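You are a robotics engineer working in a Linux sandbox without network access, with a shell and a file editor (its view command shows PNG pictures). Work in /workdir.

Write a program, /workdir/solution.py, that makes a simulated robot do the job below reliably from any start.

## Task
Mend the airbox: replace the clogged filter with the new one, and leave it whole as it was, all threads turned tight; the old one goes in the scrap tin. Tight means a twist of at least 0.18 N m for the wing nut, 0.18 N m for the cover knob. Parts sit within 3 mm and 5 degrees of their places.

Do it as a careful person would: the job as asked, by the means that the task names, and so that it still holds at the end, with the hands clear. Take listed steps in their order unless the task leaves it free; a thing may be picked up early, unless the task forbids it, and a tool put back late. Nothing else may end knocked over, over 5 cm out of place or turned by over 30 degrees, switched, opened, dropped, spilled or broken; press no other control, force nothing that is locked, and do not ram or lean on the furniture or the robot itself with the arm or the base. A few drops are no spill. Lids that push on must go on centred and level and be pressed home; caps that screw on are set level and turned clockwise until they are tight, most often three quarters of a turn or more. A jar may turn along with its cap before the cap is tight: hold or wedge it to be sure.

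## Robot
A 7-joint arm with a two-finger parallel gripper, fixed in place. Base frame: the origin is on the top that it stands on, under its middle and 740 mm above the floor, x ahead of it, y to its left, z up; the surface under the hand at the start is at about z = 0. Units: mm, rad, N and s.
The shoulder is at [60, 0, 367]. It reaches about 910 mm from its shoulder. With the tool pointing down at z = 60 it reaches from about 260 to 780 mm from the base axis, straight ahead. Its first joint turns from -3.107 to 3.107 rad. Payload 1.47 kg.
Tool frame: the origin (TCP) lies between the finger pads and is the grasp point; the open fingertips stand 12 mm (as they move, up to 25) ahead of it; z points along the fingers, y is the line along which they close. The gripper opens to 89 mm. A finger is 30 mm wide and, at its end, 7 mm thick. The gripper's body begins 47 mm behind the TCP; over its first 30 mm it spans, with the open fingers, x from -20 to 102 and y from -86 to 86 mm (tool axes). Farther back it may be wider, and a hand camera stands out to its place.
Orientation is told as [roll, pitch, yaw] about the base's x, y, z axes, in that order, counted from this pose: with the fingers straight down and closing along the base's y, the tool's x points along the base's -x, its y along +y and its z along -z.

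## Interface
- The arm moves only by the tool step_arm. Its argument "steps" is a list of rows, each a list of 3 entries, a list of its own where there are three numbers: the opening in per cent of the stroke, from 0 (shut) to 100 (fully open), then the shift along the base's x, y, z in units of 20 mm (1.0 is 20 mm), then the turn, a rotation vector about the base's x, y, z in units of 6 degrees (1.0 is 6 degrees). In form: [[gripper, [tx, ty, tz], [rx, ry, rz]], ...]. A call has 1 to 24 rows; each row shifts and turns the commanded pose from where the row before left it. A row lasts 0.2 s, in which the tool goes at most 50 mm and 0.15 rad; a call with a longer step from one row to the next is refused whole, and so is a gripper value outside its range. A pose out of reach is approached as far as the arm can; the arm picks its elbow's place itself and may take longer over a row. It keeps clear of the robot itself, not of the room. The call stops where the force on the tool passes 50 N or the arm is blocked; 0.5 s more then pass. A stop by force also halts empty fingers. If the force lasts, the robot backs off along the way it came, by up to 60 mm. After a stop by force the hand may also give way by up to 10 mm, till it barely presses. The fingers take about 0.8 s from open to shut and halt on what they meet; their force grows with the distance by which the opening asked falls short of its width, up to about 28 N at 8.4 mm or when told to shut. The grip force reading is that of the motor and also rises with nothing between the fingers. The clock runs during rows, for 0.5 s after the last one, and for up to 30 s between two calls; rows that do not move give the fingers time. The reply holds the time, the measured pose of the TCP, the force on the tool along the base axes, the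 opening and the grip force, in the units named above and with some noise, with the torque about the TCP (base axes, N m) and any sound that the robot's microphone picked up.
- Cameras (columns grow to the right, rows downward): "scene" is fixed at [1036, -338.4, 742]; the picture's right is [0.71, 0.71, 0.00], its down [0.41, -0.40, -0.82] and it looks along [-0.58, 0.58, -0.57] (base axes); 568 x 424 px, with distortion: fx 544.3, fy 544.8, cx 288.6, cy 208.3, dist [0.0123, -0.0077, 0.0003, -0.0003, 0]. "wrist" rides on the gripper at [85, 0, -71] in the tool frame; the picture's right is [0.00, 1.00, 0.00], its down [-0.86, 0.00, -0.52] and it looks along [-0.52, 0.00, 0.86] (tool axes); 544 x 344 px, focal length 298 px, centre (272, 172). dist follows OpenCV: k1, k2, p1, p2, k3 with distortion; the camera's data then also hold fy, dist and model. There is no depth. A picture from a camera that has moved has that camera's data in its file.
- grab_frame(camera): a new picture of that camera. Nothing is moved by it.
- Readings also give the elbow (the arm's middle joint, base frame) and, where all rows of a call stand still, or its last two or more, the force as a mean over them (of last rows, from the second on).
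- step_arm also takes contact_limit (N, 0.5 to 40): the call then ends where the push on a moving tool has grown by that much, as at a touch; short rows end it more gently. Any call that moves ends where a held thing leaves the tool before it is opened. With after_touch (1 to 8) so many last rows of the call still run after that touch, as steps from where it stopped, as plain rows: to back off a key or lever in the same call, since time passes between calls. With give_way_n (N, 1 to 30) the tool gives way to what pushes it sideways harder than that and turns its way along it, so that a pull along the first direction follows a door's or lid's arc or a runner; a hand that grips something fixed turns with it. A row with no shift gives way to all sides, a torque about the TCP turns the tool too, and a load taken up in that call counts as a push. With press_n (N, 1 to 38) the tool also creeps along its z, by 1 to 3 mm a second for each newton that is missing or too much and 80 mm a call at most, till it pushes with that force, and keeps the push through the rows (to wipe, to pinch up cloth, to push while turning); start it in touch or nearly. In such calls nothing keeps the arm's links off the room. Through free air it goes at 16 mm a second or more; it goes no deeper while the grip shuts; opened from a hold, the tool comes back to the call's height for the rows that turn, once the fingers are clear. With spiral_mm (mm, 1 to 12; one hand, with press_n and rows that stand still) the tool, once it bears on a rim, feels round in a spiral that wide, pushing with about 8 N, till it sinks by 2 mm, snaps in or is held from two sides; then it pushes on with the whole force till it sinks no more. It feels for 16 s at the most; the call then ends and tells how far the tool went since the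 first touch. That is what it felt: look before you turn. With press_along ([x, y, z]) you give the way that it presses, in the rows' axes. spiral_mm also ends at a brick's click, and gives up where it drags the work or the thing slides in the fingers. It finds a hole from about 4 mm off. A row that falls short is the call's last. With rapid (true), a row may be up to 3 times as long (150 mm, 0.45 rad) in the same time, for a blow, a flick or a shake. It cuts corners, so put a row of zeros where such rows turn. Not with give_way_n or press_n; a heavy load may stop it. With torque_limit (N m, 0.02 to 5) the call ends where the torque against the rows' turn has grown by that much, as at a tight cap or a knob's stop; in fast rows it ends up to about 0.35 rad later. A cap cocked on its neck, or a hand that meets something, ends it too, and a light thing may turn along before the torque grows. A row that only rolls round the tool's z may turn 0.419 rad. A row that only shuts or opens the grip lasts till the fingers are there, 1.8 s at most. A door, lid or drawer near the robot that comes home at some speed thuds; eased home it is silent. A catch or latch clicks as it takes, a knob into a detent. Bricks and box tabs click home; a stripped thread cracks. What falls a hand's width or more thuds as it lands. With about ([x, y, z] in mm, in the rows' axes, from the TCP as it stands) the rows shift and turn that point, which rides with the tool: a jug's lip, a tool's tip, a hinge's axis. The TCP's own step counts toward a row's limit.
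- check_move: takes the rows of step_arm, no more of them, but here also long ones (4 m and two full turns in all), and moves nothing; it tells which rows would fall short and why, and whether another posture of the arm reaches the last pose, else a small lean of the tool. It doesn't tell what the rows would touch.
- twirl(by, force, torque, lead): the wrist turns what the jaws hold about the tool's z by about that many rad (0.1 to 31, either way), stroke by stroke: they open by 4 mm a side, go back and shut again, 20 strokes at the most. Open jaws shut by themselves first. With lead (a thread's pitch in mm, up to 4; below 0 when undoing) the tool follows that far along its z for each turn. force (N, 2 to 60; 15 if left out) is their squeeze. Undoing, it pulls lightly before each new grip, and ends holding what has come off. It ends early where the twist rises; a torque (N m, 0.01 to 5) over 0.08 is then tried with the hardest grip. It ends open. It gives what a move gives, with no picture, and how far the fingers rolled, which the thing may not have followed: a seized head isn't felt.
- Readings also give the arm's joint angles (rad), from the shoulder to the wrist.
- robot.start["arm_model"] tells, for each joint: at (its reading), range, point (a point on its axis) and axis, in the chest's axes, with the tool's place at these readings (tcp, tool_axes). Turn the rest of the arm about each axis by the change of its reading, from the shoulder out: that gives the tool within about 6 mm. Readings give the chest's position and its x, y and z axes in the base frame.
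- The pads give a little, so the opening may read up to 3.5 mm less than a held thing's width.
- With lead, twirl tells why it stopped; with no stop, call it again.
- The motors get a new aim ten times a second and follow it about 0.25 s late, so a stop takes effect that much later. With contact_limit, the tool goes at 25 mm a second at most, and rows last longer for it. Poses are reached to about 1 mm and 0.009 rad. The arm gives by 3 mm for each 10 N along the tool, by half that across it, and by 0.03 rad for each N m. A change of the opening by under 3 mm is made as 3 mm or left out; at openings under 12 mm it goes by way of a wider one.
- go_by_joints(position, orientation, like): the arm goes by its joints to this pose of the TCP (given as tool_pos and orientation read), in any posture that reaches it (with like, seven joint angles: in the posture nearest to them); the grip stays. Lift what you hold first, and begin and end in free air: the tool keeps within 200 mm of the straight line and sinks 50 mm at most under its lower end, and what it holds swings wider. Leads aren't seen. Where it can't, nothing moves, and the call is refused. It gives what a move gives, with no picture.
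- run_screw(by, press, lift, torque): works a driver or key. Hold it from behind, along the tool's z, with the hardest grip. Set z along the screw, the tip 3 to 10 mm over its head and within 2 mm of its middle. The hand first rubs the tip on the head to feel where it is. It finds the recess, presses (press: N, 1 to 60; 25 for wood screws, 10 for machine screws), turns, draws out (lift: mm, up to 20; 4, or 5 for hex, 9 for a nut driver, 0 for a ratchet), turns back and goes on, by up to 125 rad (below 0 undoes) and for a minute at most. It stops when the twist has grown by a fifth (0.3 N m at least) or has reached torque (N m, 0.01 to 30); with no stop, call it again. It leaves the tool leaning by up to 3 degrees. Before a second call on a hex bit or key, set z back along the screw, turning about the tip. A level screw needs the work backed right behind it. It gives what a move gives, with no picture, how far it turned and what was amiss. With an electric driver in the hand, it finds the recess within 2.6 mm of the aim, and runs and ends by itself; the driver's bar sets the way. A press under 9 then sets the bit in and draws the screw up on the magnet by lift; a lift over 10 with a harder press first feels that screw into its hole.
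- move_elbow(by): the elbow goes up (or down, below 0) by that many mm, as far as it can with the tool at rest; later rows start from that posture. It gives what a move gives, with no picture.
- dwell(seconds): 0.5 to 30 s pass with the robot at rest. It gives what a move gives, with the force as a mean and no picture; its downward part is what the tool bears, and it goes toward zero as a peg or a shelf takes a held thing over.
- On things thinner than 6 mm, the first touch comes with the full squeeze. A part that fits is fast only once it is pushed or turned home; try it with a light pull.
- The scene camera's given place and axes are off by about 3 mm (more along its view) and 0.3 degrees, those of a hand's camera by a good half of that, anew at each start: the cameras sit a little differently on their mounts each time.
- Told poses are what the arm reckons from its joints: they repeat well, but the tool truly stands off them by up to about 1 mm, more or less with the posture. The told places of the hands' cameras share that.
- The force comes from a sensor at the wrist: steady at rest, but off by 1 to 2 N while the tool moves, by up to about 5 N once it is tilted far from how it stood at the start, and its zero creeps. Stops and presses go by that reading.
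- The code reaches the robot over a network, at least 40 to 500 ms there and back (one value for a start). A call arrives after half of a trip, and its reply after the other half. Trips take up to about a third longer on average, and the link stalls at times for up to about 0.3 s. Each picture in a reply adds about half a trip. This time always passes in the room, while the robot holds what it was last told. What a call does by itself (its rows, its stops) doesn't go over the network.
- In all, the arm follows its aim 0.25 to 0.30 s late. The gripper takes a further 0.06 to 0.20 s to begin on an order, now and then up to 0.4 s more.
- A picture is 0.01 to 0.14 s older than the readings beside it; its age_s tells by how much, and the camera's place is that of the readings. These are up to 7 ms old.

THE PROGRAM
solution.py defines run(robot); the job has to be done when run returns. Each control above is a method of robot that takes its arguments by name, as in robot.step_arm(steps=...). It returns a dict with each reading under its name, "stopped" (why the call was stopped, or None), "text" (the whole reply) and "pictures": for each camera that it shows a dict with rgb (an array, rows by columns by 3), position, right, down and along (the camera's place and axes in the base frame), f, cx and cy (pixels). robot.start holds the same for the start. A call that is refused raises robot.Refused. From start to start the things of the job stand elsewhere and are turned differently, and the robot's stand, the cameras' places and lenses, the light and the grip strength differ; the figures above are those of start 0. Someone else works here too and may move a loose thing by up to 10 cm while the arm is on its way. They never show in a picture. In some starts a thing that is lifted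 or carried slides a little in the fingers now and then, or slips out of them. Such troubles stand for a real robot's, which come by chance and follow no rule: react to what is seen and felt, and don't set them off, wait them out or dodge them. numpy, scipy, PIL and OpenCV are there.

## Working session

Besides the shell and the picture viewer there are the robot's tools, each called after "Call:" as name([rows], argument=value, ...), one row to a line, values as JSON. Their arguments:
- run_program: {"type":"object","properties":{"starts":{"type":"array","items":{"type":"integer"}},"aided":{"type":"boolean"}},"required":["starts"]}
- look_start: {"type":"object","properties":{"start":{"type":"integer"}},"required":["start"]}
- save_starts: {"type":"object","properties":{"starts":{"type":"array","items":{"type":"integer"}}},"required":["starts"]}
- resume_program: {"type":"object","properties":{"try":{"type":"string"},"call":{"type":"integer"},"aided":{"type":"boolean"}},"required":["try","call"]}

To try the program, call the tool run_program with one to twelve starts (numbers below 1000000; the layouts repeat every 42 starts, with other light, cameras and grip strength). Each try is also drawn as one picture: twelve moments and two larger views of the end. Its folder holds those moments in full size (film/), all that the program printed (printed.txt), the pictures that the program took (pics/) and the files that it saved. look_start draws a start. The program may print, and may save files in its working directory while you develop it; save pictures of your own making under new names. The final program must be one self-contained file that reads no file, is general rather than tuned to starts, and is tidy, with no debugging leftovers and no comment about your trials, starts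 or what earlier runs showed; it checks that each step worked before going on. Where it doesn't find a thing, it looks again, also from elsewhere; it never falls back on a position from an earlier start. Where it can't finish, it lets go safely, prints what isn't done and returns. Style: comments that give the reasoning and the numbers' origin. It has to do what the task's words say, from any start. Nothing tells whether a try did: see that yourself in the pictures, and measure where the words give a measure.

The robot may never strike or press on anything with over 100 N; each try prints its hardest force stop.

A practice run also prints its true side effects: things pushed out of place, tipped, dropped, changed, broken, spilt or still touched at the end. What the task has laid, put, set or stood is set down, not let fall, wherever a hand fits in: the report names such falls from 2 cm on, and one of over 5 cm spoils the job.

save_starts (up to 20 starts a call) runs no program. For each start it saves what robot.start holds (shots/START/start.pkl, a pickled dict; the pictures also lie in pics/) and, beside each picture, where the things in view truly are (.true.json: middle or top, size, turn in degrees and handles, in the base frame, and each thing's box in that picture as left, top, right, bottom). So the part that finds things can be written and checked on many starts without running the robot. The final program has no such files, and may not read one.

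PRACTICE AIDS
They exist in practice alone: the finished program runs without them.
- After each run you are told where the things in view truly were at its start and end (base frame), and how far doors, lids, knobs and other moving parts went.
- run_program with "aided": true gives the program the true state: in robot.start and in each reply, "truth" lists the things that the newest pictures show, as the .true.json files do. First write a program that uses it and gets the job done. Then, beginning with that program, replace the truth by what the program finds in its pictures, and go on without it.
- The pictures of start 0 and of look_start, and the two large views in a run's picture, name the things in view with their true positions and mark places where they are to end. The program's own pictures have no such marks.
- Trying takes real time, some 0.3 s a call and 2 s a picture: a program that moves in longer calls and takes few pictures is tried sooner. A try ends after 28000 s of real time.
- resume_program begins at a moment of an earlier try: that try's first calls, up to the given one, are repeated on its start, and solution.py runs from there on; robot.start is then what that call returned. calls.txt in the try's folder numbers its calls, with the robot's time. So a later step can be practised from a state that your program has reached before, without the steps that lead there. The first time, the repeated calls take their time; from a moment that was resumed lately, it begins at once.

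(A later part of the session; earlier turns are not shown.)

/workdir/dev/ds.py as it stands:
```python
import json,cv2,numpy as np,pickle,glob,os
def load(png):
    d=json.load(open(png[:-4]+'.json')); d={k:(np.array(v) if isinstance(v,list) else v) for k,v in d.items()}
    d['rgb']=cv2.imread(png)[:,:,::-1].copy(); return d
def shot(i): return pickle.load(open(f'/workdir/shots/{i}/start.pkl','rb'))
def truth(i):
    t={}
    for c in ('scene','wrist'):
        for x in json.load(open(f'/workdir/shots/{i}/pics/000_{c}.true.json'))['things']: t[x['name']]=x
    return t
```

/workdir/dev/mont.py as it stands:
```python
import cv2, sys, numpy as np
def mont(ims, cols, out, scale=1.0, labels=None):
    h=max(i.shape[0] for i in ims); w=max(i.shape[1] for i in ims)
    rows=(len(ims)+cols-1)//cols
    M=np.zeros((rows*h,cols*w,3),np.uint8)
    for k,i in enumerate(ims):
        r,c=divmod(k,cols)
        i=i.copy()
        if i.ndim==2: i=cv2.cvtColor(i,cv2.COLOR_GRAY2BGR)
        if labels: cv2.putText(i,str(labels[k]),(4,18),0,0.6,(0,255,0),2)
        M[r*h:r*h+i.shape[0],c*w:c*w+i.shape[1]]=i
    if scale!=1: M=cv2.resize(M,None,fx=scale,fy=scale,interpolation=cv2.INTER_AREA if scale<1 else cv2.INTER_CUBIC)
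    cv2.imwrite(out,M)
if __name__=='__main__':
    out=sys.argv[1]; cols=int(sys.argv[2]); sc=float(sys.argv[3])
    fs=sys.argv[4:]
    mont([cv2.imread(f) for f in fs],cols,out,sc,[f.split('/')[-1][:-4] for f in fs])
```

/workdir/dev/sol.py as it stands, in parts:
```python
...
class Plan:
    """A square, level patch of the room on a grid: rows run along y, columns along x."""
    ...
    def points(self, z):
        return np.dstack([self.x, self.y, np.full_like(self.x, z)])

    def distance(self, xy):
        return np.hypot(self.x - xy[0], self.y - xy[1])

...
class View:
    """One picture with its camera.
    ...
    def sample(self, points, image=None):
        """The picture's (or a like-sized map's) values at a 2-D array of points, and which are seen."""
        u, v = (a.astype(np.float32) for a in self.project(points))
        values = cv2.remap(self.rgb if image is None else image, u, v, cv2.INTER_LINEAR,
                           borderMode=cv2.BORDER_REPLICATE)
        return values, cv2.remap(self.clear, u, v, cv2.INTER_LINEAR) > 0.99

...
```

Call:
run_program(starts=[1,4,5,6,10,11,12,15,20,21,26,29], aided=true)

```text
start 1: the program ran to its end; ended at 30 s after 31 calls; force stops 0; side effects: none; picture: runs/019_start1/film.png
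truly, at the start (base frame, mm): new filter middle [144.0, -488.0, 23.0], turned 30.0 degrees; airbox cover middle [290.0, -630.0, 117.0], turned -90.0 degrees; cover knob middle [290.0, -630.0, 178.0], turned -90.0 degrees; air scrap top [200.0, -789.0, 4.0], turned -122.0 degrees
truly, at the end (base frame, mm): new filter middle [144.0, -488.0, 23.0], turned 30.0 degrees; airbox cover middle [290.0, -630.0, 117.0], turned -90.0 degrees; cover knob middle [290.0, -630.0, 178.0], turned -90.0 degrees; air scrap top [200.0, -789.0, 4.0], turned -122.0 degrees; leaflet middle [525.0, -657.0, 133.0], turned -82.0 degrees; scrap tin middle [200.0, -789.0, 14.0], turned -122.0 degrees; rocker arm middle [98.0, -930.0, 7.0], turned -102.0 degrees
coarse [ 298. -632.] 0.8064406304768318 [ 290. -630.]
high 4.8 [-0.24  0.34 -0.41] [-1.34  0.45  0.16  1.24 -0.07  1.46  2.4 ] 1 2.36
high 7.7 [0.06 0.24 0.09] [-1.52  0.48  0.44  1.23 -0.2   1.47  0.9 ] 1 0.79
high 10.6 [-0.14 -0.16 -0.01] [-1.67  0.53  0.67  1.22 -0.32  1.49 -0.61] 1 -0.79
high 13.5 [-0.14  0.34 -0.11] [-1.81  0.6   0.92  1.22 -0.47  1.53 -2.1 ] 1 -2.36
scene 14.7 [-0.14  0.34 -0.11] [-1.81  0.6   0.92  1.22 -0.47  1.53 -2.1 ] 1 -2.36
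mid 18.7 [-0.14  0.01 -0.67] [-1.63  0.91  0.82  1.   -0.62  1.44 -2.09] 0.92 -2.36
near 21.0 [ 0.06  0.3  -0.36] [-1.66  0.94  0.79  1.12 -0.64  1.31 -2.07] 1 -2.36
near 23.8 [-0.04  0.3  -0.06] [-1.54  0.86  0.54  1.14 -0.43  1.25 -0.59] 1 -0.79
near 26.7 [0.16 0.7  0.34] [-1.38  0.81  0.27  1.14 -0.2   1.21  0.88] 1 0.79
near 29.6 [ 0.16 -0.3  -0.66] [-1.22  0.79 -0.    1.15  0.01  1.19  2.35] 1 2.36

start 4: the program ran to its end; ended at 29 s after 31 calls; force stops 0; side effects: none; picture: runs/019_start4/film.png
truly, at the start (base frame, mm): new filter middle [250.0, 249.0, 23.0], turned 149.0 degrees; airbox cover middle [430.0, 240.0, 117.0], turned 0.0 degrees; cover knob middle [430.0, 240.0, 178.0], turned 0.0 degrees; air scrap top [637.0, 239.0, 4.0], turned -22.0 degrees
truly, at the end (base frame, mm): new filter middle [250.0, 249.0, 23.0], turned 149.0 degrees; airbox cover middle [430.0, 240.0, 117.0], turned 0.0 degrees; cover knob middle [430.0, 240.0, 178.0], turned 0.0 degrees; air scrap top [637.0, 239.0, 4.0], turned -22.0 degrees; leaflet middle [452.0, 472.0, 133.0], turned 1.0 degrees; scrap tin middle [637.0, 239.0, 14.0], turned -22.0 degrees; rocker arm middle [730.0, 48.0, 7.0], turned -12.0 degrees
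coarse [474. 224.] 0.7540273402297584 [430. 240.]
high 6.6 [-0.42  0.39 -0.17] [ 0.84 -0.13 -0.24  1.97 -0.04  1.3  -2.33] 1 -2.35
high 9.4 [ 0.18 -0.31  0.43] [ 0.72 -0.13 -0.13  1.97 -0.02  1.3  -0.77] 1 -0.79
high 12.2 [0.08 0.19 0.23] [ 0.61 -0.13 -0.03  1.97 -0.    1.3   0.79] 1 0.79
high 14.9 [ 0.58  0.19 -0.07] [ 0.49 -0.13  0.08  1.97  0.01  1.3   2.35] 1 2.36
scene 16.0 [ 0.58  0.19 -0.07] [ 0.49 -0.13  0.08  1.97  0.01  1.3   2.35] 1 2.36
mid 18.4 [ 0.23 -0.28 -0.19] [ 0.48 -0.05  0.09  2.21  0.    0.99  2.35] 1 2.35
near 20.5 [-0.26 -0.37  0.47] [ 0.48  0.03  0.09  2.29 -0.    0.83  2.36] 1 2.36
near 23.3 [0.24 0.23 0.07] [ 0.45  0.03  0.13  2.29 -0.01  0.83  0.8 ] 1 0.79
near 26.1 [ 0.64  0.43 -0.23] [ 0.41  0.03  0.17  2.29 -0.01  0.82 -0.77] 1 -0.79
near 28.9 [ 0.44  0.03 -0.33] [ 0.38  0.03  0.2   2.29 -0.    0.82 -2.35] 1 -2.36

start 5: the program ran to its end; ended at 29 s after 31 calls; force stops 0; side effects: none; picture: runs/019_start5/film.png
truly, at the start (base frame, mm): new filter middle [275.0, 377.0, 23.0], turned -6.0 degrees; airbox cover middle [430.0, 290.0, 117.0], turned 0.0 degrees; cover knob middle [430.0, 290.0, 178.0], turned 0.0 degrees; air scrap top [530.0, 159.0, 4.0], turned 16.0 degrees; scrap tin middle [530.0, 159.0, 14.0], turned 16.0 degrees
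truly, at the end (base frame, mm): new filter middle [275.0, 377.0, 23.0], turned -6.0 degrees; airbox cover middle [430.0, 290.0, 117.0], turned 0.0 degrees; cover knob middle [430.0, 290.0, 178.0], turned 0.0 degrees; scrap tin middle [530.0, 159.0, 14.0], turned 16.0 degrees; leaflet middle [587.0, 568.0, 133.0], turned 3.0 degrees; rocker arm middle [730.0, 98.0, 7.0], turned -12.0 degrees
coarse [426. 296.] 0.7821588444533099 [430. 290.]
high 7.1 [-0.5   0.2   0.94] [ 0.8  -0.03 -0.13  1.86 -0.    1.31 -2.35] 1 -2.36
high 9.9 [-0.1  -0.2   0.74] [ 0.74 -0.03 -0.08  1.86 -0.    1.31 -0.79] 1 -0.79
high 12.6 [-0.2   0.1   0.44] [ 0.7  -0.03 -0.03  1.87  0.    1.31  0.78] 1 0.79
high 15.3 [-0.2   0.1   0.84] [ 0.65 -0.04  0.01  1.87  0.    1.31  2.36] 1 2.36
scene 16.4 [-0.2   0.1   0.84] [ 0.65 -0.04  0.01  1.87  0.    1.31  2.36] 1 2.36
mid 18.8 [-0.56 -0.04  0.78] [ 0.64  0.04  0.03  2.11 -0.    1.    2.36] 1 2.36
near 21.0 [ 0.11 -0.27  0.34] [ 0.64  0.11  0.03  2.18 -0.    0.84  2.36] 1 2.36
near 23.7 [0.01 0.23 0.24] [ 0.54  0.12  0.13  2.18 -0.02  0.84  0.8 ] 1 0.79
near 26.4 [ 0.11 -0.17  0.14] [ 0.55  0.12  0.11  2.18 -0.02  0.84 -0.77] 1 -0.79
near 29.2 [ 0.51  0.33 -0.06] [ 0.44  0.12  0.22  2.18 -0.04  0.84 -2.33] 1 -2.36

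start 6: the program ran to its end; ended at 31 s after 31 calls; force stops 0; side effects: none; picture: runs/019_start6/film.png
truly, at the start (base frame, mm): new filter middle [219.0, -344.0, 23.0], turned 175.0 degrees; airbox cover middle [290.0, -530.0, 117.0], turned -90.0 degrees; cover knob middle [290.0, -530.0, 178.0], turned -90.0 degrees; air scrap top [282.0, -784.0, 4.0], turned -68.0 degrees; vent plug middle [258.0, -95.0, 9.0], turned -90.0 degrees; gear cover middle [345.0, 0.0, 23.0], turned -90.0 degrees; oil seal middle [258.0, -40.0, 4.0], turned -90.0 degrees
truly, at the end (base frame, mm): new filter middle [219.0, -344.0, 23.0], turned 175.0 degrees; airbox cover middle [290.0, -530.0, 117.0], turned -90.0 degrees; cover knob middle [290.0, -530.0, 178.0], turned -90.0 degrees; air scrap top [282.0, -784.0, 4.0], turned -68.0 degrees; scrap tin middle [282.0, -784.0, 14.0], turned -68.0 degrees; leaflet middle [557.0, -742.0, 133.0], turned -89.0 degrees; rocker arm middle [98.0, -830.0, 7.0], turned -102.0 degrees
coarse [ 290. -528.] 0.9900750478108724 [ 290. -530.]
high 5.4 [-0.28  0.15 -0.26] [-0.99  0.36 -0.22  1.38  0.08  1.41  2.31] 1 2.36
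high 8.4 [-0.18  0.05 -0.06] [-1.17  0.36  0.01  1.37 -0.01  1.41  0.79] 1 0.78
high 11.4 [-0.08  0.05 -0.06] [-1.28  0.36  0.16  1.37 -0.06  1.42 -0.75] 1 -0.79
high 14.4 [ 0.02 -0.35 -0.26] [-1.45  0.38  0.38  1.37 -0.13  1.42 -2.27] 1 -2.36
scene 15.7 [ 0.02 -0.35 -0.26] [-1.45  0.38  0.38  1.37 -0.13  1.42 -2.27] 1 -2.36
mid 18.5 [-0.06  0.45  0.01] [-1.49  0.41  0.39  1.64 -0.17  1.12 -2.24] 1 -2.36
near 21.1 [ 0.11 -0.24 -0.02] [-1.47  0.47  0.37  1.71 -0.19  0.99 -2.23] 1 -2.36
near 24.0 [ 0.31 -0.14  0.38] [-1.23  0.45  0.08  1.72 -0.04  0.98 -0.76] 1 -0.78
near 27.1 [ 0.11 -0.14  0.28] [-1.03  0.45 -0.16  1.72  0.09  0.98  0.73] 1 0.79
near 30.1 [-0.39 -0.24  0.18] [-0.82  0.48 -0.4   1.71  0.22  1.    2.21] 1 2.36

start 10: the program ran to its end; ended at 31 s after 31 calls; force stops 0; side effects: none; picture: runs/019_start10/film.png
truly, at the start (base frame, mm): new filter middle [28.0, 355.0, 23.0], turned -115.0 degrees; airbox cover middle [99.0, 509.0, 117.0], turned 45.0 degrees; cover knob middle [99.0, 509.0, 178.0], turned 45.0 degrees; air scrap top [277.0, 637.0, 4.0], turned 44.0 degrees; leaflet middle [44.0, 808.0, 133.0], turned 47.0 degrees
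truly, at the end (base frame, mm): new filter middle [28.0, 355.0, 23.0], turned -115.0 degrees; airbox cover middle [99.0, 509.0, 117.0], turned 45.0 degrees; cover knob middle [99.0, 509.0, 178.0], turned 45.0 degrees; air scrap top [277.0, 637.0, 4.0], turned 44.0 degrees; scrap tin middle [277.0, 637.0, 14.0], turned 44.0 degrees; leaflet middle [44.0, 808.0, 133.0], turned 47.0 degrees; rocker arm middle [447.0, 585.0, 7.0], turned 33.0 degrees
coarse [106. 504.] 0.7290573260454005 [ 99. 509.]
high 5.0 [ 0.62 -0.1   0.22] [ 1.43  0.11  0.07  1.7  -0.    1.33 -2.35] 1 -2.36
high 8.2 [0.32 0.   0.12] [ 1.44  0.11  0.06  1.7  -0.    1.33 -0.78] 1 -0.79
high 11.5 [ 0.52 -0.1   0.02] [ 1.46  0.11  0.04  1.7  -0.    1.33  0.79] 1 0.78
high 14.7 [ 0.42 -0.1  -0.08] [ 1.48  0.11  0.02  1.7  -0.    1.33  2.36] 1 2.36
scene 16.0 [ 0.32 -0.1  -0.08] [ 1.48  0.11  0.02  1.7  -0.    1.33  2.36] 1 2.36
mid 18.8 [0.11 0.08 0.07] [ 1.46  0.17  0.04  1.94 -0.01  1.03  2.36] 1 2.36
near 21.3 [ 0.02 -0.13 -0.22] [ 1.52  0.24 -0.03  2.01  0.01  0.88  2.35] 1 2.36
near 24.4 [ 0.02 -0.23 -0.12] [ 1.33  0.24  0.17  2.02 -0.06  0.88  0.82] 1 0.78
near 27.5 [ 0.12 -0.73  0.28] [ 1.18  0.26  0.33  2.01 -0.11  0.89 -0.7 ] 1 -0.79
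near 30.6 [-0.38 -0.23  0.18] [ 0.97  0.28  0.56  2.01 -0.19  0.89 -2.22] 1 -2.36

start 11: the program ran to its end; ended at 34 s after 31 calls; force stops 0; side effects: none; picture: runs/019_start11/film.png
truly, at the start (base frame, mm): new filter middle [198.0, 247.0, 23.0], turned 12.0 degrees; airbox cover middle [380.0, 240.0, 117.0], turned 0.0 degrees; cover knob middle [380.0, 240.0, 178.0], turned 0.0 degrees; air scrap top [600.0, 207.0, 4.0], turned 17.0 degrees
truly, at the end (base frame, mm): new filter middle [198.0, 247.0, 23.0], turned 12.0 degrees; airbox cover middle [380.0, 240.0, 117.0], turned 0.0 degrees; cover knob middle [380.0, 240.0, 178.0], turned 0.0 degrees; air scrap top [600.0, 207.0, 4.0], turned 17.0 degrees; scrap tin middle [600.0, 207.0, 14.0], turned 17.0 degrees; leaflet middle [588.0, 491.0, 133.0], turned -5.0 degrees; rocker arm middle [680.0, 48.0, 7.0], turned -12.0 degrees
coarse [-462.  528.] 0.8102707717861346 [380. 240.]
high 6.2 [-0.48  0.22 -0.19] [ 0.82 -0.27 -0.15  2.11 -0.04  1.3  -2.31] 1 -2.35
high 9.5 [-0.28 -0.18  0.01] [ 0.62 -0.27  0.03  2.11  0.    1.3  -0.79] 1 -0.78
high 12.8 [ 0.02 -0.08  0.41] [ 0.42 -0.27  0.2   2.1   0.06  1.31  0.74] 1 0.79
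high 16.1 [-0.18 -0.08 -0.19] [ 0.27 -0.29  0.33  2.11  0.09  1.3   2.27] 1 2.36
scene 17.6 [-0.18 -0.08 -0.19] [ 0.27 -0.29  0.33  2.11  0.09  1.3   2.27] 1 2.36
mid 20.4 [-0.25 -0.17 -0.01] [ 0.27 -0.2   0.36  2.36  0.09  0.98  2.29] 1 2.36
near 23.2 [-0.43  0.06 -0.02] [ 0.26 -0.11  0.38  2.44  0.06  0.8   2.31] 1 2.36
near 26.5 [-0.03  0.06 -0.02] [ 0.35 -0.1   0.3   2.43  0.05  0.81  0.75] 1 0.79
near 29.8 [ 0.07 -0.24 -0.32] [ 0.43 -0.1   0.22  2.44  0.03  0.81 -0.8 ] 1 -0.78
near 33.3 [-0.23 -0.34  0.18] [ 0.51 -0.1   0.14  2.44  0.02  0.81 -2.37] 1 -2.35

start 12: the program ran to its end; ended at 29 s after 31 calls; force stops 0; side effects: none; picture: runs/019_start12/film.png
truly, at the start (base frame, mm): new filter middle [341.0, 79.0, 23.0], turned -121.0 degrees; airbox cover middle [380.0, 240.0, 117.0], turned 0.0 degrees; cover knob middle [380.0, 240.0, 178.0], turned 0.0 degrees; air scrap top [616.0, 203.0, 4.0], turned -14.0 degrees; leaflet middle [523.0, 485.0, 133.0], turned 10.0 degrees
truly, at the end (base frame, mm): new filter middle [341.0, 79.0, 23.0], turned -121.0 degrees; airbox cover middle [380.0, 240.0, 117.0], turned 0.0 degrees; cover knob middle [380.0, 240.0, 178.0], turned 0.0 degrees; air scrap top [616.0, 203.0, 4.0], turned -14.0 degrees; leaflet middle [523.0, 485.0, 133.0], turned 10.0 degrees; scrap tin middle [616.0, 203.0, 14.0], turned -14.0 degrees; rocker arm middle [680.0, 48.0, 7.0], turned -12.0 degrees
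coarse [394. 248.] 1.0 [380. 240.]
high 4.6 [0.   0.07 0.1 ] [ 0.7  -0.27 -0.05  2.11 -0.01  1.3  -2.34] 1 -2.36
high 7.5 [ 0.    0.17 -0.3 ] [ 0.51 -0.27  0.12  2.11  0.03  1.3  -0.81] 1 -0.78
high 10.5 [-0.1   0.37 -0.5 ] [ 0.32 -0.28  0.28  2.11  0.08  1.3   0.71] 1 0.79
high 13.4 [ 0.2  -0.13  0.2 ] [ 0.11 -0.3   0.47  2.1   0.14  1.31  2.23] 1 2.36
scene 14.6 [ 0.3  -0.13  0.2 ] [ 0.11 -0.3   0.47  2.1   0.14  1.31  2.23] 1 2.36
mid 17.1 [-0.24  0.1  -0.06] [ 0.11 -0.22  0.52  2.35  0.13  0.98  2.26] 1 2.36
near 19.4 [ 0.08  0.32 -0.05] [ 0.1  -0.11  0.54  2.43  0.08  0.8   2.3 ] 1 2.36
near 22.4 [ 0.18  0.42 -0.25] [ 0.21 -0.1   0.44  2.43  0.06  0.8   0.74] 1 0.79
near 25.3 [-0.32  0.22  0.25] [ 0.3  -0.1   0.34  2.44  0.05  0.8  -0.82] 1 -0.78
near 28.2 [-0.42  0.22  0.15] [ 0.4  -0.1   0.25  2.44  0.04  0.8  -2.38] 1 -2.35

start 15: the program ran to its end; ended at 25 s after 31 calls; force stops 0; side effects: none; picture: runs/019_start15/film.png
truly, at the start (base frame, mm): new filter middle [248.0, 366.0, 23.0], turned 88.0 degrees; airbox cover middle [241.0, 580.0, 117.0], turned 45.0 degrees; cover knob middle [241.0, 580.0, 178.0], turned 45.0 degrees; air scrap top [449.0, 584.0, 4.0], turned 32.0 degrees
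truly, at the end (base frame, mm): new filter middle [248.0, 366.0, 23.0], turned 88.0 degrees; airbox cover middle [241.0, 580.0, 117.0], turned 45.0 degrees; cover knob middle [241.0, 580.0, 178.0], turned 45.0 degrees; air scrap top [449.0, 584.0, 4.0], turned 32.0 degrees; leaflet middle [145.0, 834.0, 133.0], turned 50.0 degrees; scrap tin middle [449.0, 584.0, 14.0], turned 32.0 degrees; rocker arm middle [588.0, 656.0, 7.0], turned 33.0 degrees
coarse [234. 576.] 1.0 [241. 580.]
high 4.5 [-0.01  0.02  0.11] [ 1.05  0.47  0.31  1.23 -0.14  1.47 -2.28] 1 -2.36
high 7.2 [-0.11  0.12  0.41] [ 1.22  0.45  0.06  1.23 -0.03  1.46 -0.77] 1 -0.78
high 9.7 [0.19 0.12 0.31] [ 1.35  0.45 -0.12  1.23  0.06  1.46  0.75] 1 0.79
high 12.2 [-0.41 -0.38  0.61] [ 1.53  0.47 -0.38  1.24  0.17  1.46  2.26] 1 2.36
scene 13.1 [-0.41 -0.38  0.51] [ 1.53  0.47 -0.38  1.24  0.17  1.46  2.26] 1 2.36
mid 15.3 [-0.22  0.09 -0.27] [ 1.53  0.52 -0.35  1.47  0.18  1.18  2.24] 1 2.36
near 17.2 [0.01 0.23 0.05] [ 1.55  0.58 -0.36  1.54  0.22  1.06  2.22] 1 2.36
near 19.8 [ 0.51 -0.37  0.05] [ 1.31  0.55 -0.06  1.55  0.03  1.04  0.76] 1 0.78
near 22.4 [ 0.21 -0.17  0.35] [ 1.1   0.56  0.21  1.55 -0.12  1.04 -0.72] 1 -0.79
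near 24.9 [ 0.01 -0.37 -0.05] [ 0.9   0.6   0.47  1.55 -0.3   1.06 -2.18] 1 -2.36

start 20: the program ran to its end; ended at 25 s after 31 calls; force stops 0; side effects: none; picture: runs/019_start20/film.png
truly, at the start (base frame, mm): new filter middle [197.0, 188.0, 23.0], turned 133.0 degrees; airbox cover middle [330.0, 290.0, 117.0], turned 0.0 degrees; cover knob middle [330.0, 290.0, 178.0], turned 0.0 degrees; air scrap top [452.0, 140.0, 4.0], turned -33.0 degrees; leaflet middle [367.0, 542.0, 133.0], turned -1.0 degrees
truly, at the end (base frame, mm): new filter middle [197.0, 188.0, 23.0], turned 133.0 degrees; airbox cover middle [330.0, 290.0, 117.0], turned 0.0 degrees; cover knob middle [330.0, 290.0, 178.0], turned 0.0 degrees; air scrap top [452.0, 140.0, 4.0], turned -33.0 degrees; leaflet middle [367.0, 542.0, 133.0], turned -1.0 degrees; scrap tin middle [452.0, 140.0, 14.0], turned -33.0 degrees; rocker arm middle [630.0, 98.0, 7.0], turned -12.0 degrees
coarse [338. 288.] 0.7969803246279739 [330. 290.]
high 4.2 [-0.29 -0.29 -0.42] [ 0.96 -0.28 -0.13  2.12 -0.04  1.3  -2.32] 1 -2.36
high 6.8 [ 0.31 -0.09 -0.32] [ 0.75 -0.28  0.06  2.12  0.02  1.3  -0.8 ] 1 -0.79
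high 9.3 [ 0.01 -0.09 -0.12] [ 0.59 -0.29  0.2   2.12  0.06  1.3   0.73] 1 0.78
high 11.9 [ 0.11 -0.29 -0.32] [ 0.37 -0.31  0.39  2.12  0.12  1.3   2.25] 1 2.35
scene 12.8 [ 0.11 -0.29 -0.32] [ 0.37 -0.31  0.39  2.12  0.12  1.3   2.25] 1 2.35
mid 15.0 [-0.22 -0.31  0.39] [ 0.37 -0.23  0.44  2.37  0.12  0.98  2.26] 1 2.36
near 16.9 [-0.32 -0.29 -0.15] [ 0.36 -0.13  0.46  2.46  0.08  0.8   2.3 ] 1 2.36
near 19.4 [ 0.78  0.01 -0.45] [ 0.46 -0.12  0.36  2.45  0.06  0.8   0.74] 1 0.78
near 21.9 [-0.22 -0.19 -0.25] [ 0.56 -0.12  0.26  2.45  0.04  0.8  -0.82] 1 -0.79
near 24.4 [ 0.08 -0.19 -0.05] [ 0.65 -0.12  0.17  2.45  0.03  0.8  -2.38] 1 -2.36

start 21: the program ran to its end; ended at 32 s after 31 calls; force stops 0; side effects: none; picture: runs/019_start21/film.png
truly, at the start (base frame, mm): new filter middle [271.0, -87.0, 23.0], turned 174.0 degrees; airbox cover middle [474.0, -63.0, 117.0], turned -45.0 degrees; cover knob middle [474.0, -63.0, 178.0], turned -45.0 degrees; air scrap top [658.0, -209.0, 4.0], turned -17.0 degrees
truly, at the end (base frame, mm): new filter middle [271.0, -87.0, 23.0], turned 174.0 degrees; airbox cover middle [474.0, -63.0, 117.0], turned -45.0 degrees; cover knob middle [474.0, -63.0, 178.0], turned -45.0 degrees; air scrap top [658.0, -209.0, 4.0], turned -17.0 degrees; leaflet middle [729.0, 51.0, 133.0], turned -39.0 degrees; scrap tin middle [658.0, -209.0, 14.0], turned -17.0 degrees; rocker arm middle [550.0, -411.0, 7.0], turned -57.0 degrees
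coarse [482. -72.] 0.9787968343971585 [474. -63.]
high 6.3 [-0.11 -0.76 -0.3 ] [ 0.01 -0.21 -0.15  2.05 -0.03  1.3  -2.34] 1 -2.36
high 9.3 [-0.11 -0.16 -0.2 ] [-0.12 -0.2  -0.03  2.05 -0.    1.3  -0.78] 1 -0.79
high 12.4 [ 0.39 -0.66 -0.3 ] [-0.25 -0.2   0.09  2.05  0.02  1.3   0.77] 1 0.78
high 15.5 [-0.01 -0.36  0.2 ] [-0.38 -0.21  0.21  2.05  0.04  1.3   2.32] 1 2.35
scene 16.8 [-0.01 -0.36  0.2 ] [-0.38 -0.21  0.21  2.05  0.04  1.3   2.32] 1 2.35
mid 19.4 [-0.31 -0.22  0.23] [-0.37 -0.13  0.21  2.29  0.04  0.97  2.32] 1 2.35
near 21.9 [-0.08 -0.08  0.  ] [-0.37 -0.04  0.22  2.37  0.01  0.81  2.34] 1 2.35
near 24.9 [ 0.22 -0.38 -0.1 ] [-0.32 -0.03  0.17  2.36  0.01  0.82  0.77] 1 0.78
near 28.0 [-0.08 -0.28 -0.3 ] [-0.28 -0.03  0.13  2.36  0.    0.81 -0.79] 1 -0.79
near 31.1 [ 0.02 -0.18 -0.5 ] [-0.24 -0.03  0.08  2.37  0.    0.81 -2.36] 1 -2.36

start 26: the program ran to its end; ended at 25 s after 31 calls; force stops 0; side effects: none; picture: runs/019_start26/film.png
truly, at the start (base frame, mm): new filter middle [277.0, 306.0, 23.0], turned 37.0 degrees; airbox cover middle [170.0, 509.0, 117.0], turned 45.0 degrees; cover knob middle [170.0, 509.0, 178.0], turned 45.0 degrees; air scrap top [342.0, 625.0, 4.0], turned 53.0 degrees
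truly, at the end (base frame, mm): new filter middle [277.0, 306.0, 23.0], turned 37.0 degrees; airbox cover middle [170.0, 509.0, 117.0], turned 45.0 degrees; cover knob middle [170.0, 509.0, 178.0], turned 45.0 degrees; air scrap top [342.0, 625.0, 4.0], turned 53.0 degrees; scrap tin middle [342.0, 625.0, 14.0], turned 53.0 degrees; leaflet middle [146.0, 791.0, 133.0], turned 40.0 degrees; rocker arm middle [518.0, 585.0, 7.0], turned 33.0 degrees
coarse [162. 504.] 1.0 [170. 509.]
high 4.9 [ 0.16 -0.22 -0.15] [ 1.09  0.15  0.29  1.66 -0.04  1.34 -2.33] 1 -2.36
high 7.5 [ 0.26 -0.22 -0.55] [ 1.14  0.15  0.23  1.66 -0.04  1.34 -0.76] 1 -0.79
high 10.0 [ 0.26 -0.22  0.15] [ 1.2   0.15  0.18  1.66 -0.03  1.35  0.8 ] 1 0.78
high 12.5 [ 0.66 -0.32  0.15] [ 1.25  0.14  0.12  1.66 -0.01  1.34  2.37] 1 2.35
scene 13.4 [ 0.66 -0.32  0.15] [ 1.25  0.14  0.12  1.66 -0.01  1.34  2.37] 1 2.35
mid 15.7 [ 0.2  -0.64 -0.1 ] [ 1.36  0.2  -0.    1.91  0.    1.04  2.35] 1 2.35
near 17.6 [-0.03 -0.28 -0.15] [1.35 0.27 0.   1.98 0.   0.89 2.35] 1 2.35
near 20.1 [-0.23 -0.08 -0.15] [ 1.16  0.28  0.21  1.98 -0.07  0.9   0.84] 1 0.78
near 22.6 [-0.33  0.02 -0.25] [ 1.01  0.29  0.38  1.98 -0.14  0.9  -0.69] 1 -0.79
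near 25.2 [ 0.07  0.32 -0.35] [ 0.79  0.32  0.61  1.97 -0.24  0.91 -2.19] 1 -2.36

start 29: the program ran to its end; ended at 35 s after 31 calls; force stops 0; side effects: none; picture: runs/019_start29/film.png
truly, at the start (base frame, mm): new filter middle [189.0, 331.0, 23.0], turned -27.0 degrees; airbox cover middle [380.0, 240.0, 117.0], turned 0.0 degrees; cover knob middle [380.0, 240.0, 178.0], turned 0.0 degrees; air scrap top [599.0, 283.0, 4.0], turned 12.0 degrees
truly, at the end (base frame, mm): airbox cover middle [380.0, 240.0, 117.0], turned 0.0 degrees; cover knob middle [380.0, 240.0, 178.0], turned 0.0 degrees; air scrap top [599.0, 283.0, 4.0], turned 12.0 degrees; scrap tin middle [599.0, 283.0, 14.0], turned 12.0 degrees; leaflet middle [509.0, 522.0, 133.0], turned 1.0 degrees; rocker arm middle [680.0, 48.0, 7.0], turned -12.0 degrees
coarse [378. 232.] 0.6506473730740718 [380. 240.]
high 7.7 [-0.61  0.16  0.48] [ 0.3  -0.28  0.3   2.11  0.09  1.31 -2.44] 1 -2.36
high 10.8 [-0.71  0.36  0.78] [ 0.06 -0.31  0.5   2.1   0.16  1.32 -0.92] 1 -0.78
high 14.1 [-0.71  0.26  0.18] [-0.2  -0.37  0.71  2.1   0.25  1.34  0.57] 1 0.79
high 17.3 [-0.11  0.06  0.28] [-0.52 -0.52  0.94  2.09  0.42  1.4   1.98] 1 2.36
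scene 18.9 [-0.11  0.06  0.28] [-0.52 -0.52  0.94  2.09  0.42  1.4   1.98] 1 2.36
mid 21.8 [-0.03 -0.06  0.74] [-0.57 -0.46  1.12  2.33  0.47  1.08  1.98] 1 2.36
near 24.5 [-0.19  0.41  0.87] [-0.67 -0.36  1.29  2.42  0.45  0.88  2.01] 1 2.36
near 27.7 [-0.09 -0.39 -0.03] [-0.35 -0.19  0.99  2.44  0.21  0.81  0.62] 1 0.79
near 30.9 [0.01 0.01 0.17] [-0.13 -0.14  0.77  2.43  0.13  0.81 -0.88] 1 -0.78
near 34.1 [0.01 0.71 0.27] [ 0.04 -0.12  0.61  2.44  0.09  0.81 -2.42] 1 -2.35
```

```bash
cd /workdir
python3 - <<'E'
import sys,pickle,cv2; sys.path.insert(0,'dev')
from mont import mont
ims=[]
for s in (20,1,29):
    L=pickle.load(open(f'runs/019_start{s}/log.pkl','rb'))
    ims+=[L[i]['pic']['rgb'][:,:,::-1] for i in (0,1,2,3)]
L=pickle.load(open(f'runs/019_start20/log.pkl','rb'))
ims+=[L[i]['pic']['rgb'][:,:,::-1] for i in (5,6,7,8)]
mont(ims,4,'/tmp/m.png',0.75)
E
```

```text
(no output)
```

View /tmp/m.png

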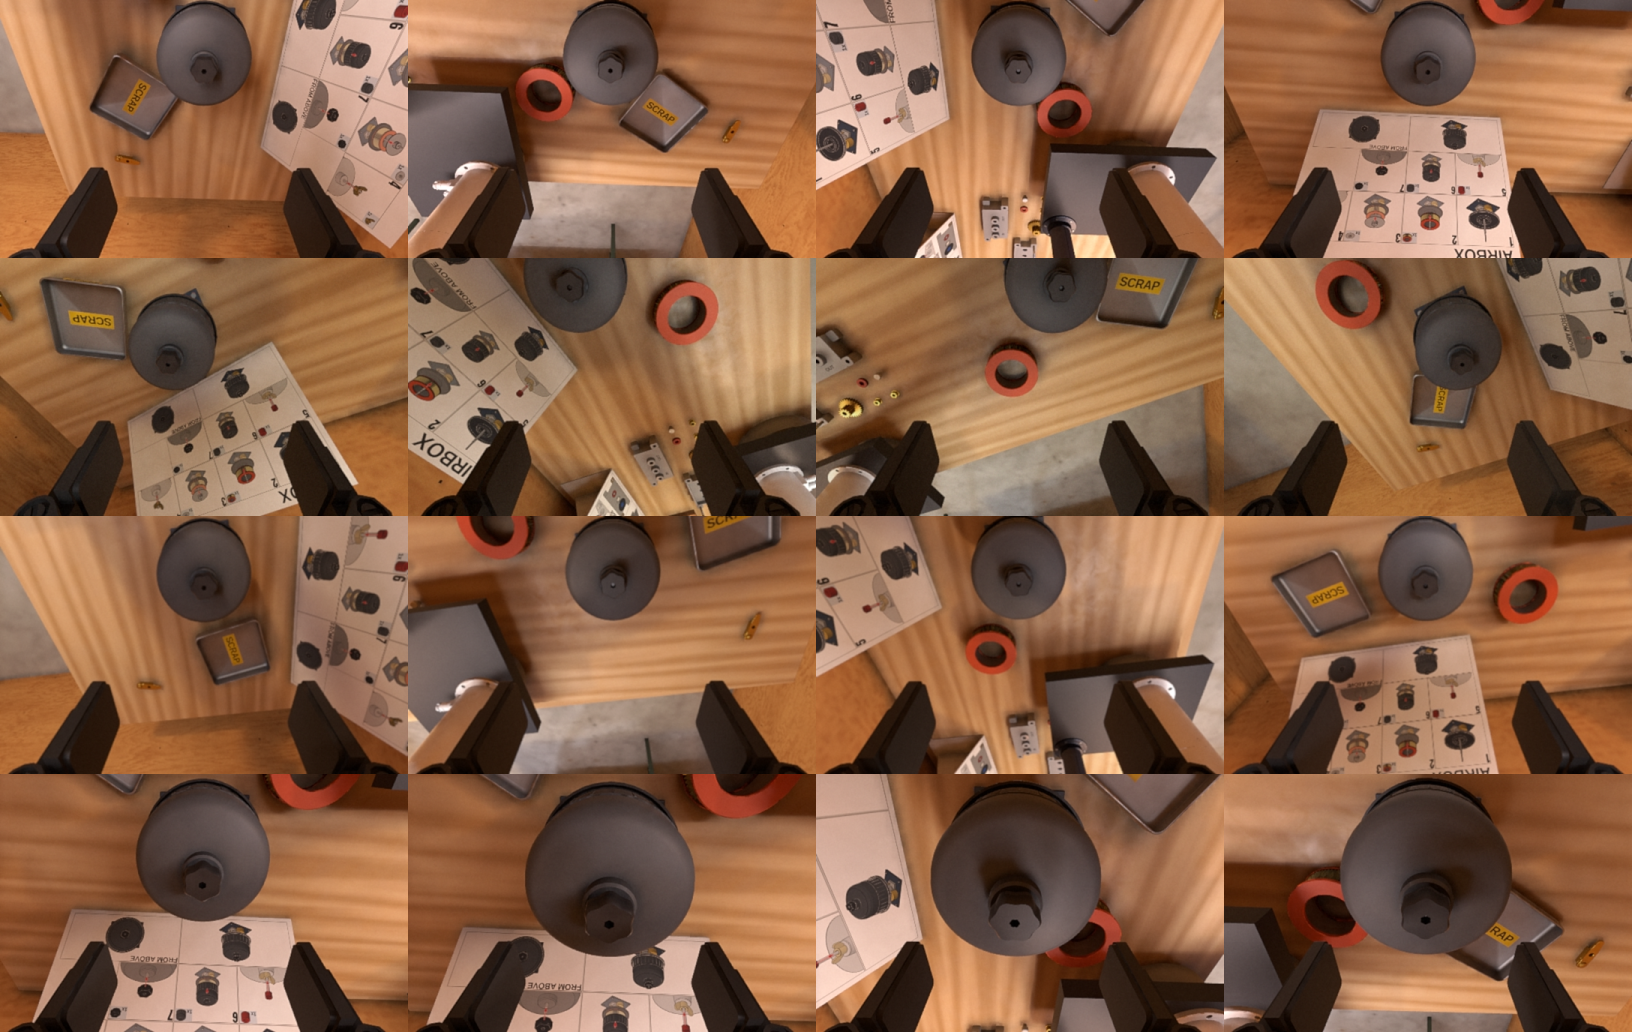

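```bash
cd /workdir && cat >> dev/ds.py <<'E'
def runlog(run,s): return pickle.load(open(f'/workdir/runs/{run:03d}_start{s}/log.pkl','rb'))
E
cat > dev/t_occ.py <<'E'
import sys,pickle,cv2; sys.path.insert(0,'dev')
from mont import mont
from ds import *
from sol import *
def views(L,tag): return [View(l['pic'],hand=(l['tcp'],l['axes'],l['width'])) for l in L if l['tag']==tag]
ims=[]
for s in (1,4,5,6,10,11,12,15,20,21,26,29):
    L=runlog(19,s); c=truth(s)['airbox cover']['centre']
    plan=Plan(c,520,2.5)
    V=views(L,'high')
    best=np.full(plan.x.shape,-1e9); out=np.zeros(plan.x.shape+(3,)); free=np.zeros(plan.x.shape,bool)
    for v in V:
        t=v.tone
        bare=((abs(t[...,1]-0.0)<0.16)&(t[...,2]<0.2)&(t[...,2]>-0.55)&(t[...,0]>-0.9)).astype(np.float32)
        rgb,seen=v.sample(plan.points(0)); b,_=v.sample(plan.points(0),bare)
        sc=np.where(seen,b*1000-plan.distance(v.origin),-1e8)
        m=sc>best; best[m]=sc[m]; out[m]=rgb[m]; free|=seen&(b>0.9)
    out[~free]=out[~free]*0.6+np.array([0,0,100])
    ims.append(out[::-1,:,::-1].astype(np.uint8))
mont(ims,4,'/tmp/m.png',1.0,(1,4,5,6,10,11,12,15,20,21,26,29))
E
python3 dev/t_occ.py
```

```text
(no output)
```

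View /tmp/m.png

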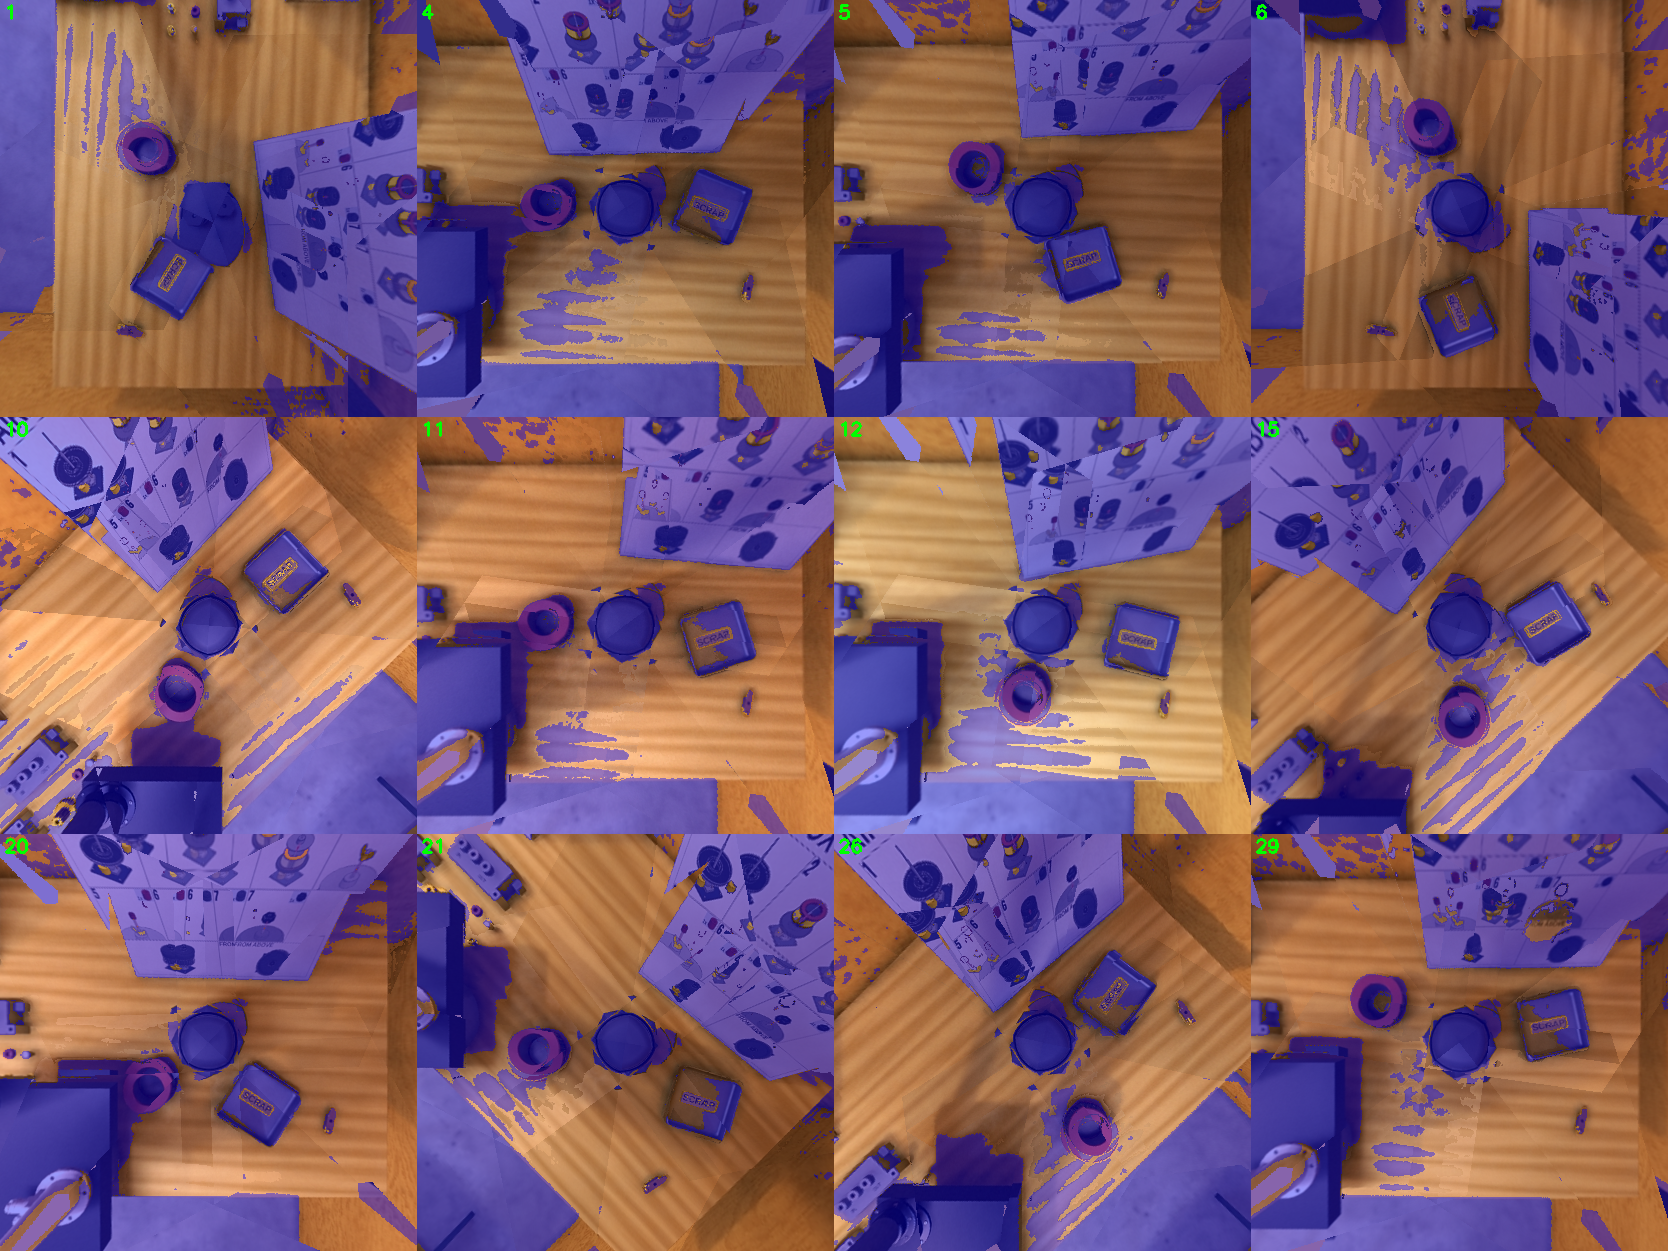

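```bash
cd /workdir && cat > dev/t_stat.py <<'E'
import sys,pickle,cv2; sys.path.insert(0,'dev')
from ds import *
from sol import *
def views(L,tag): return [View(l['pic'],hand=(l['tcp'],l['axes'],l['width'])) for l in L if l['tag']==tag]
np.set_printoptions(precision=2,suppress=True,linewidth=200)
for s in (1,4,5,6,10,11,12,15,20,21,26,29):
    L=runlog(19,s); T={x['name']:x for l in L for x in l['truth']}
    c=np.array(T['airbox cover']['centre'][:2]); a=np.radians(T['airbox cover']['yaw'])
    plan=Plan(c,520,3); V=views(L,'high')
    rx=(plan.x-c[0])*np.cos(a)+(plan.y-c[1])*np.sin(a); ry=-(plan.x-c[0])*np.sin(a)+(plan.y-c[1])*np.cos(a)
    f=T['new filter']['centre']; t=T['air scrap']['top']; lf=np.array(T['leaflet']['centre'][:2])
    reg=dict(wood=(rx>-130)&(rx<250)&(ry>-385)&(ry<-130)&(plan.distance(f)>90)&(plan.distance(t)>130),
      floor=(rx>-100)&(rx<150)&(ry<-415), card=plan.distance(lf)<90, tin=plan.distance(t)<65)
    tones=[]; 
    for v in V:
        x,seen=v.sample(plan.points(0),v.tone); x[~seen]=np.nan; tones.append(x)
    tones=np.array(tones); o=f'{s:2d}'
    with np.errstate(all='ignore'):
        import warnings; warnings.simplefilter('ignore')
        b=np.nanmin(tones[...,2],0); g=np.nanmin(tones[...,1],0)
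        for n,m in reg.items(): o+=f' {n} b{np.nanpercentile(b[m],[1,50,99.5] if n=="wood" else [2,20,50])}'
        o+=f" wood g{np.nanpercentile(g[reg['wood']],[1,99.5])} r{np.nanpercentile(tones[...,0][:,reg['wood']],[0.5,99.5])}"
    print(o)
E
python3 dev/t_stat.py
```

```text
 1 wood b[-0.13  0.06  0.18] floor b[0.42 0.45 0.5 ] card b[0.18 0.29 0.31] tin b[-1.35 -0.43  0.34] wood g[-0.04  0.09] r[-0.08  0.31]
 4 wood b[-0.1   0.1   0.25] floor b[0.47 0.48 0.52] card b[0.24 0.35 0.39] tin b[-1.32 -0.78  0.18] wood g[-0.03  0.12] r[-0.1   0.41]
 5 wood b[-0.08  0.13  0.25] floor b[0.49 0.51 0.54] card b[0.25 0.37 0.42] tin b[-1.03 -0.2   0.46] wood g[-0.03  0.14] r[-0.14  0.4 ]
 6 wood b[-0.15  0.04  0.25] floor b[0.43 0.44 0.46] card b[0.11 0.26 0.3 ] tin b[-1.59 -0.77  0.11] wood g[-0.05  0.11] r[-0.04  0.29]
10 wood b[-0.12  0.08  0.34] floor b[0.39 0.48 0.52] card b[0.28 0.38 0.44] tin b[-1.15 -0.44  0.24] wood g[-0.05  0.21] r[-0.19  0.28]
11 wood b[-0.11  0.1   0.29] floor b[0.44 0.46 0.5 ] card b[0.26 0.42 0.47] tin b[-1.42 -0.46  0.15] wood g[-0.03  0.15] r[-0.17  0.37]
12 wood b[-0.03  0.16  0.36] floor b[0.52 0.53 0.56] card b[0.18 0.34 0.41] tin b[-1.18 -0.28  0.29] wood g[0.   0.21] r[-0.03  0.37]
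15 wood b[-0.08  0.12  0.27] floor b[0.41 0.49 0.53] card b[0.15 0.26 0.32] tin b[-1.11 -0.1   0.48] wood g[-0.    0.13] r[-0.03  0.36]
20 wood b[-0.1   0.07  0.27] floor b[0.49 0.55 0.58] card b[0.33 0.37 0.4 ] tin b[-1.09  0.01  0.41] wood g[-0.08  0.13] r[-0.28  0.38]
21 wood b[-0.13  0.08  0.28] floor b[0.38 0.47 0.52] card b[0.2  0.31 0.36] tin b[-1.38 -0.55  0.09] wood g[-0.05  0.13] r[-0.16  0.33]
26 wood b[-0.2   0.07  0.23] floor b[0.41 0.46 0.51] card b[0.26 0.38 0.45] tin b[-1.2  -0.64  0.18] wood g[-0.22  0.12] r[-0.17  0.35]
29 wood b[-0.1   0.09  0.24] floor b[0.44 0.46 0.5 ] card b[0.1  0.19 0.28] tin b[-1.56 -0.4   0.12] wood g[-0.03  0.12] r[-0.06  0.36]
```

```bash
cd /workdir && cat > dev/t_occ.py <<'E'
import sys,pickle,cv2; sys.path.insert(0,'dev')
from mont import mont
from ds import *
from sol import *
def views(L,tag): return [View(l['pic'],hand=(l['tcp'],l['axes'],l['width'])) for l in L if l['tag']==tag]
ims=[]
for s,i in ((20,0),(20,1),(20,3),(1,0),(1,2),(6,1),(29,3),(12,1),(10,2)):
    v=views(runlog(19,s),'high')[i]
    t=cv2.GaussianBlur(v.tone,(0,0),1.0)
    g=np.hypot(cv2.Sobel(t,cv2.CV_32F,1,0),cv2.Sobel(t,cv2.CV_32F,0,1))/8
    ims.append(np.clip(g*np.array([255/0.08,255/0.04,255/0.04]),0,255).astype(np.uint8)[:,:,::-1])
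mont(ims,3,'/tmp/m.png',1.0)
E
python3 dev/t_occ.py
```

```text
(no output)
```

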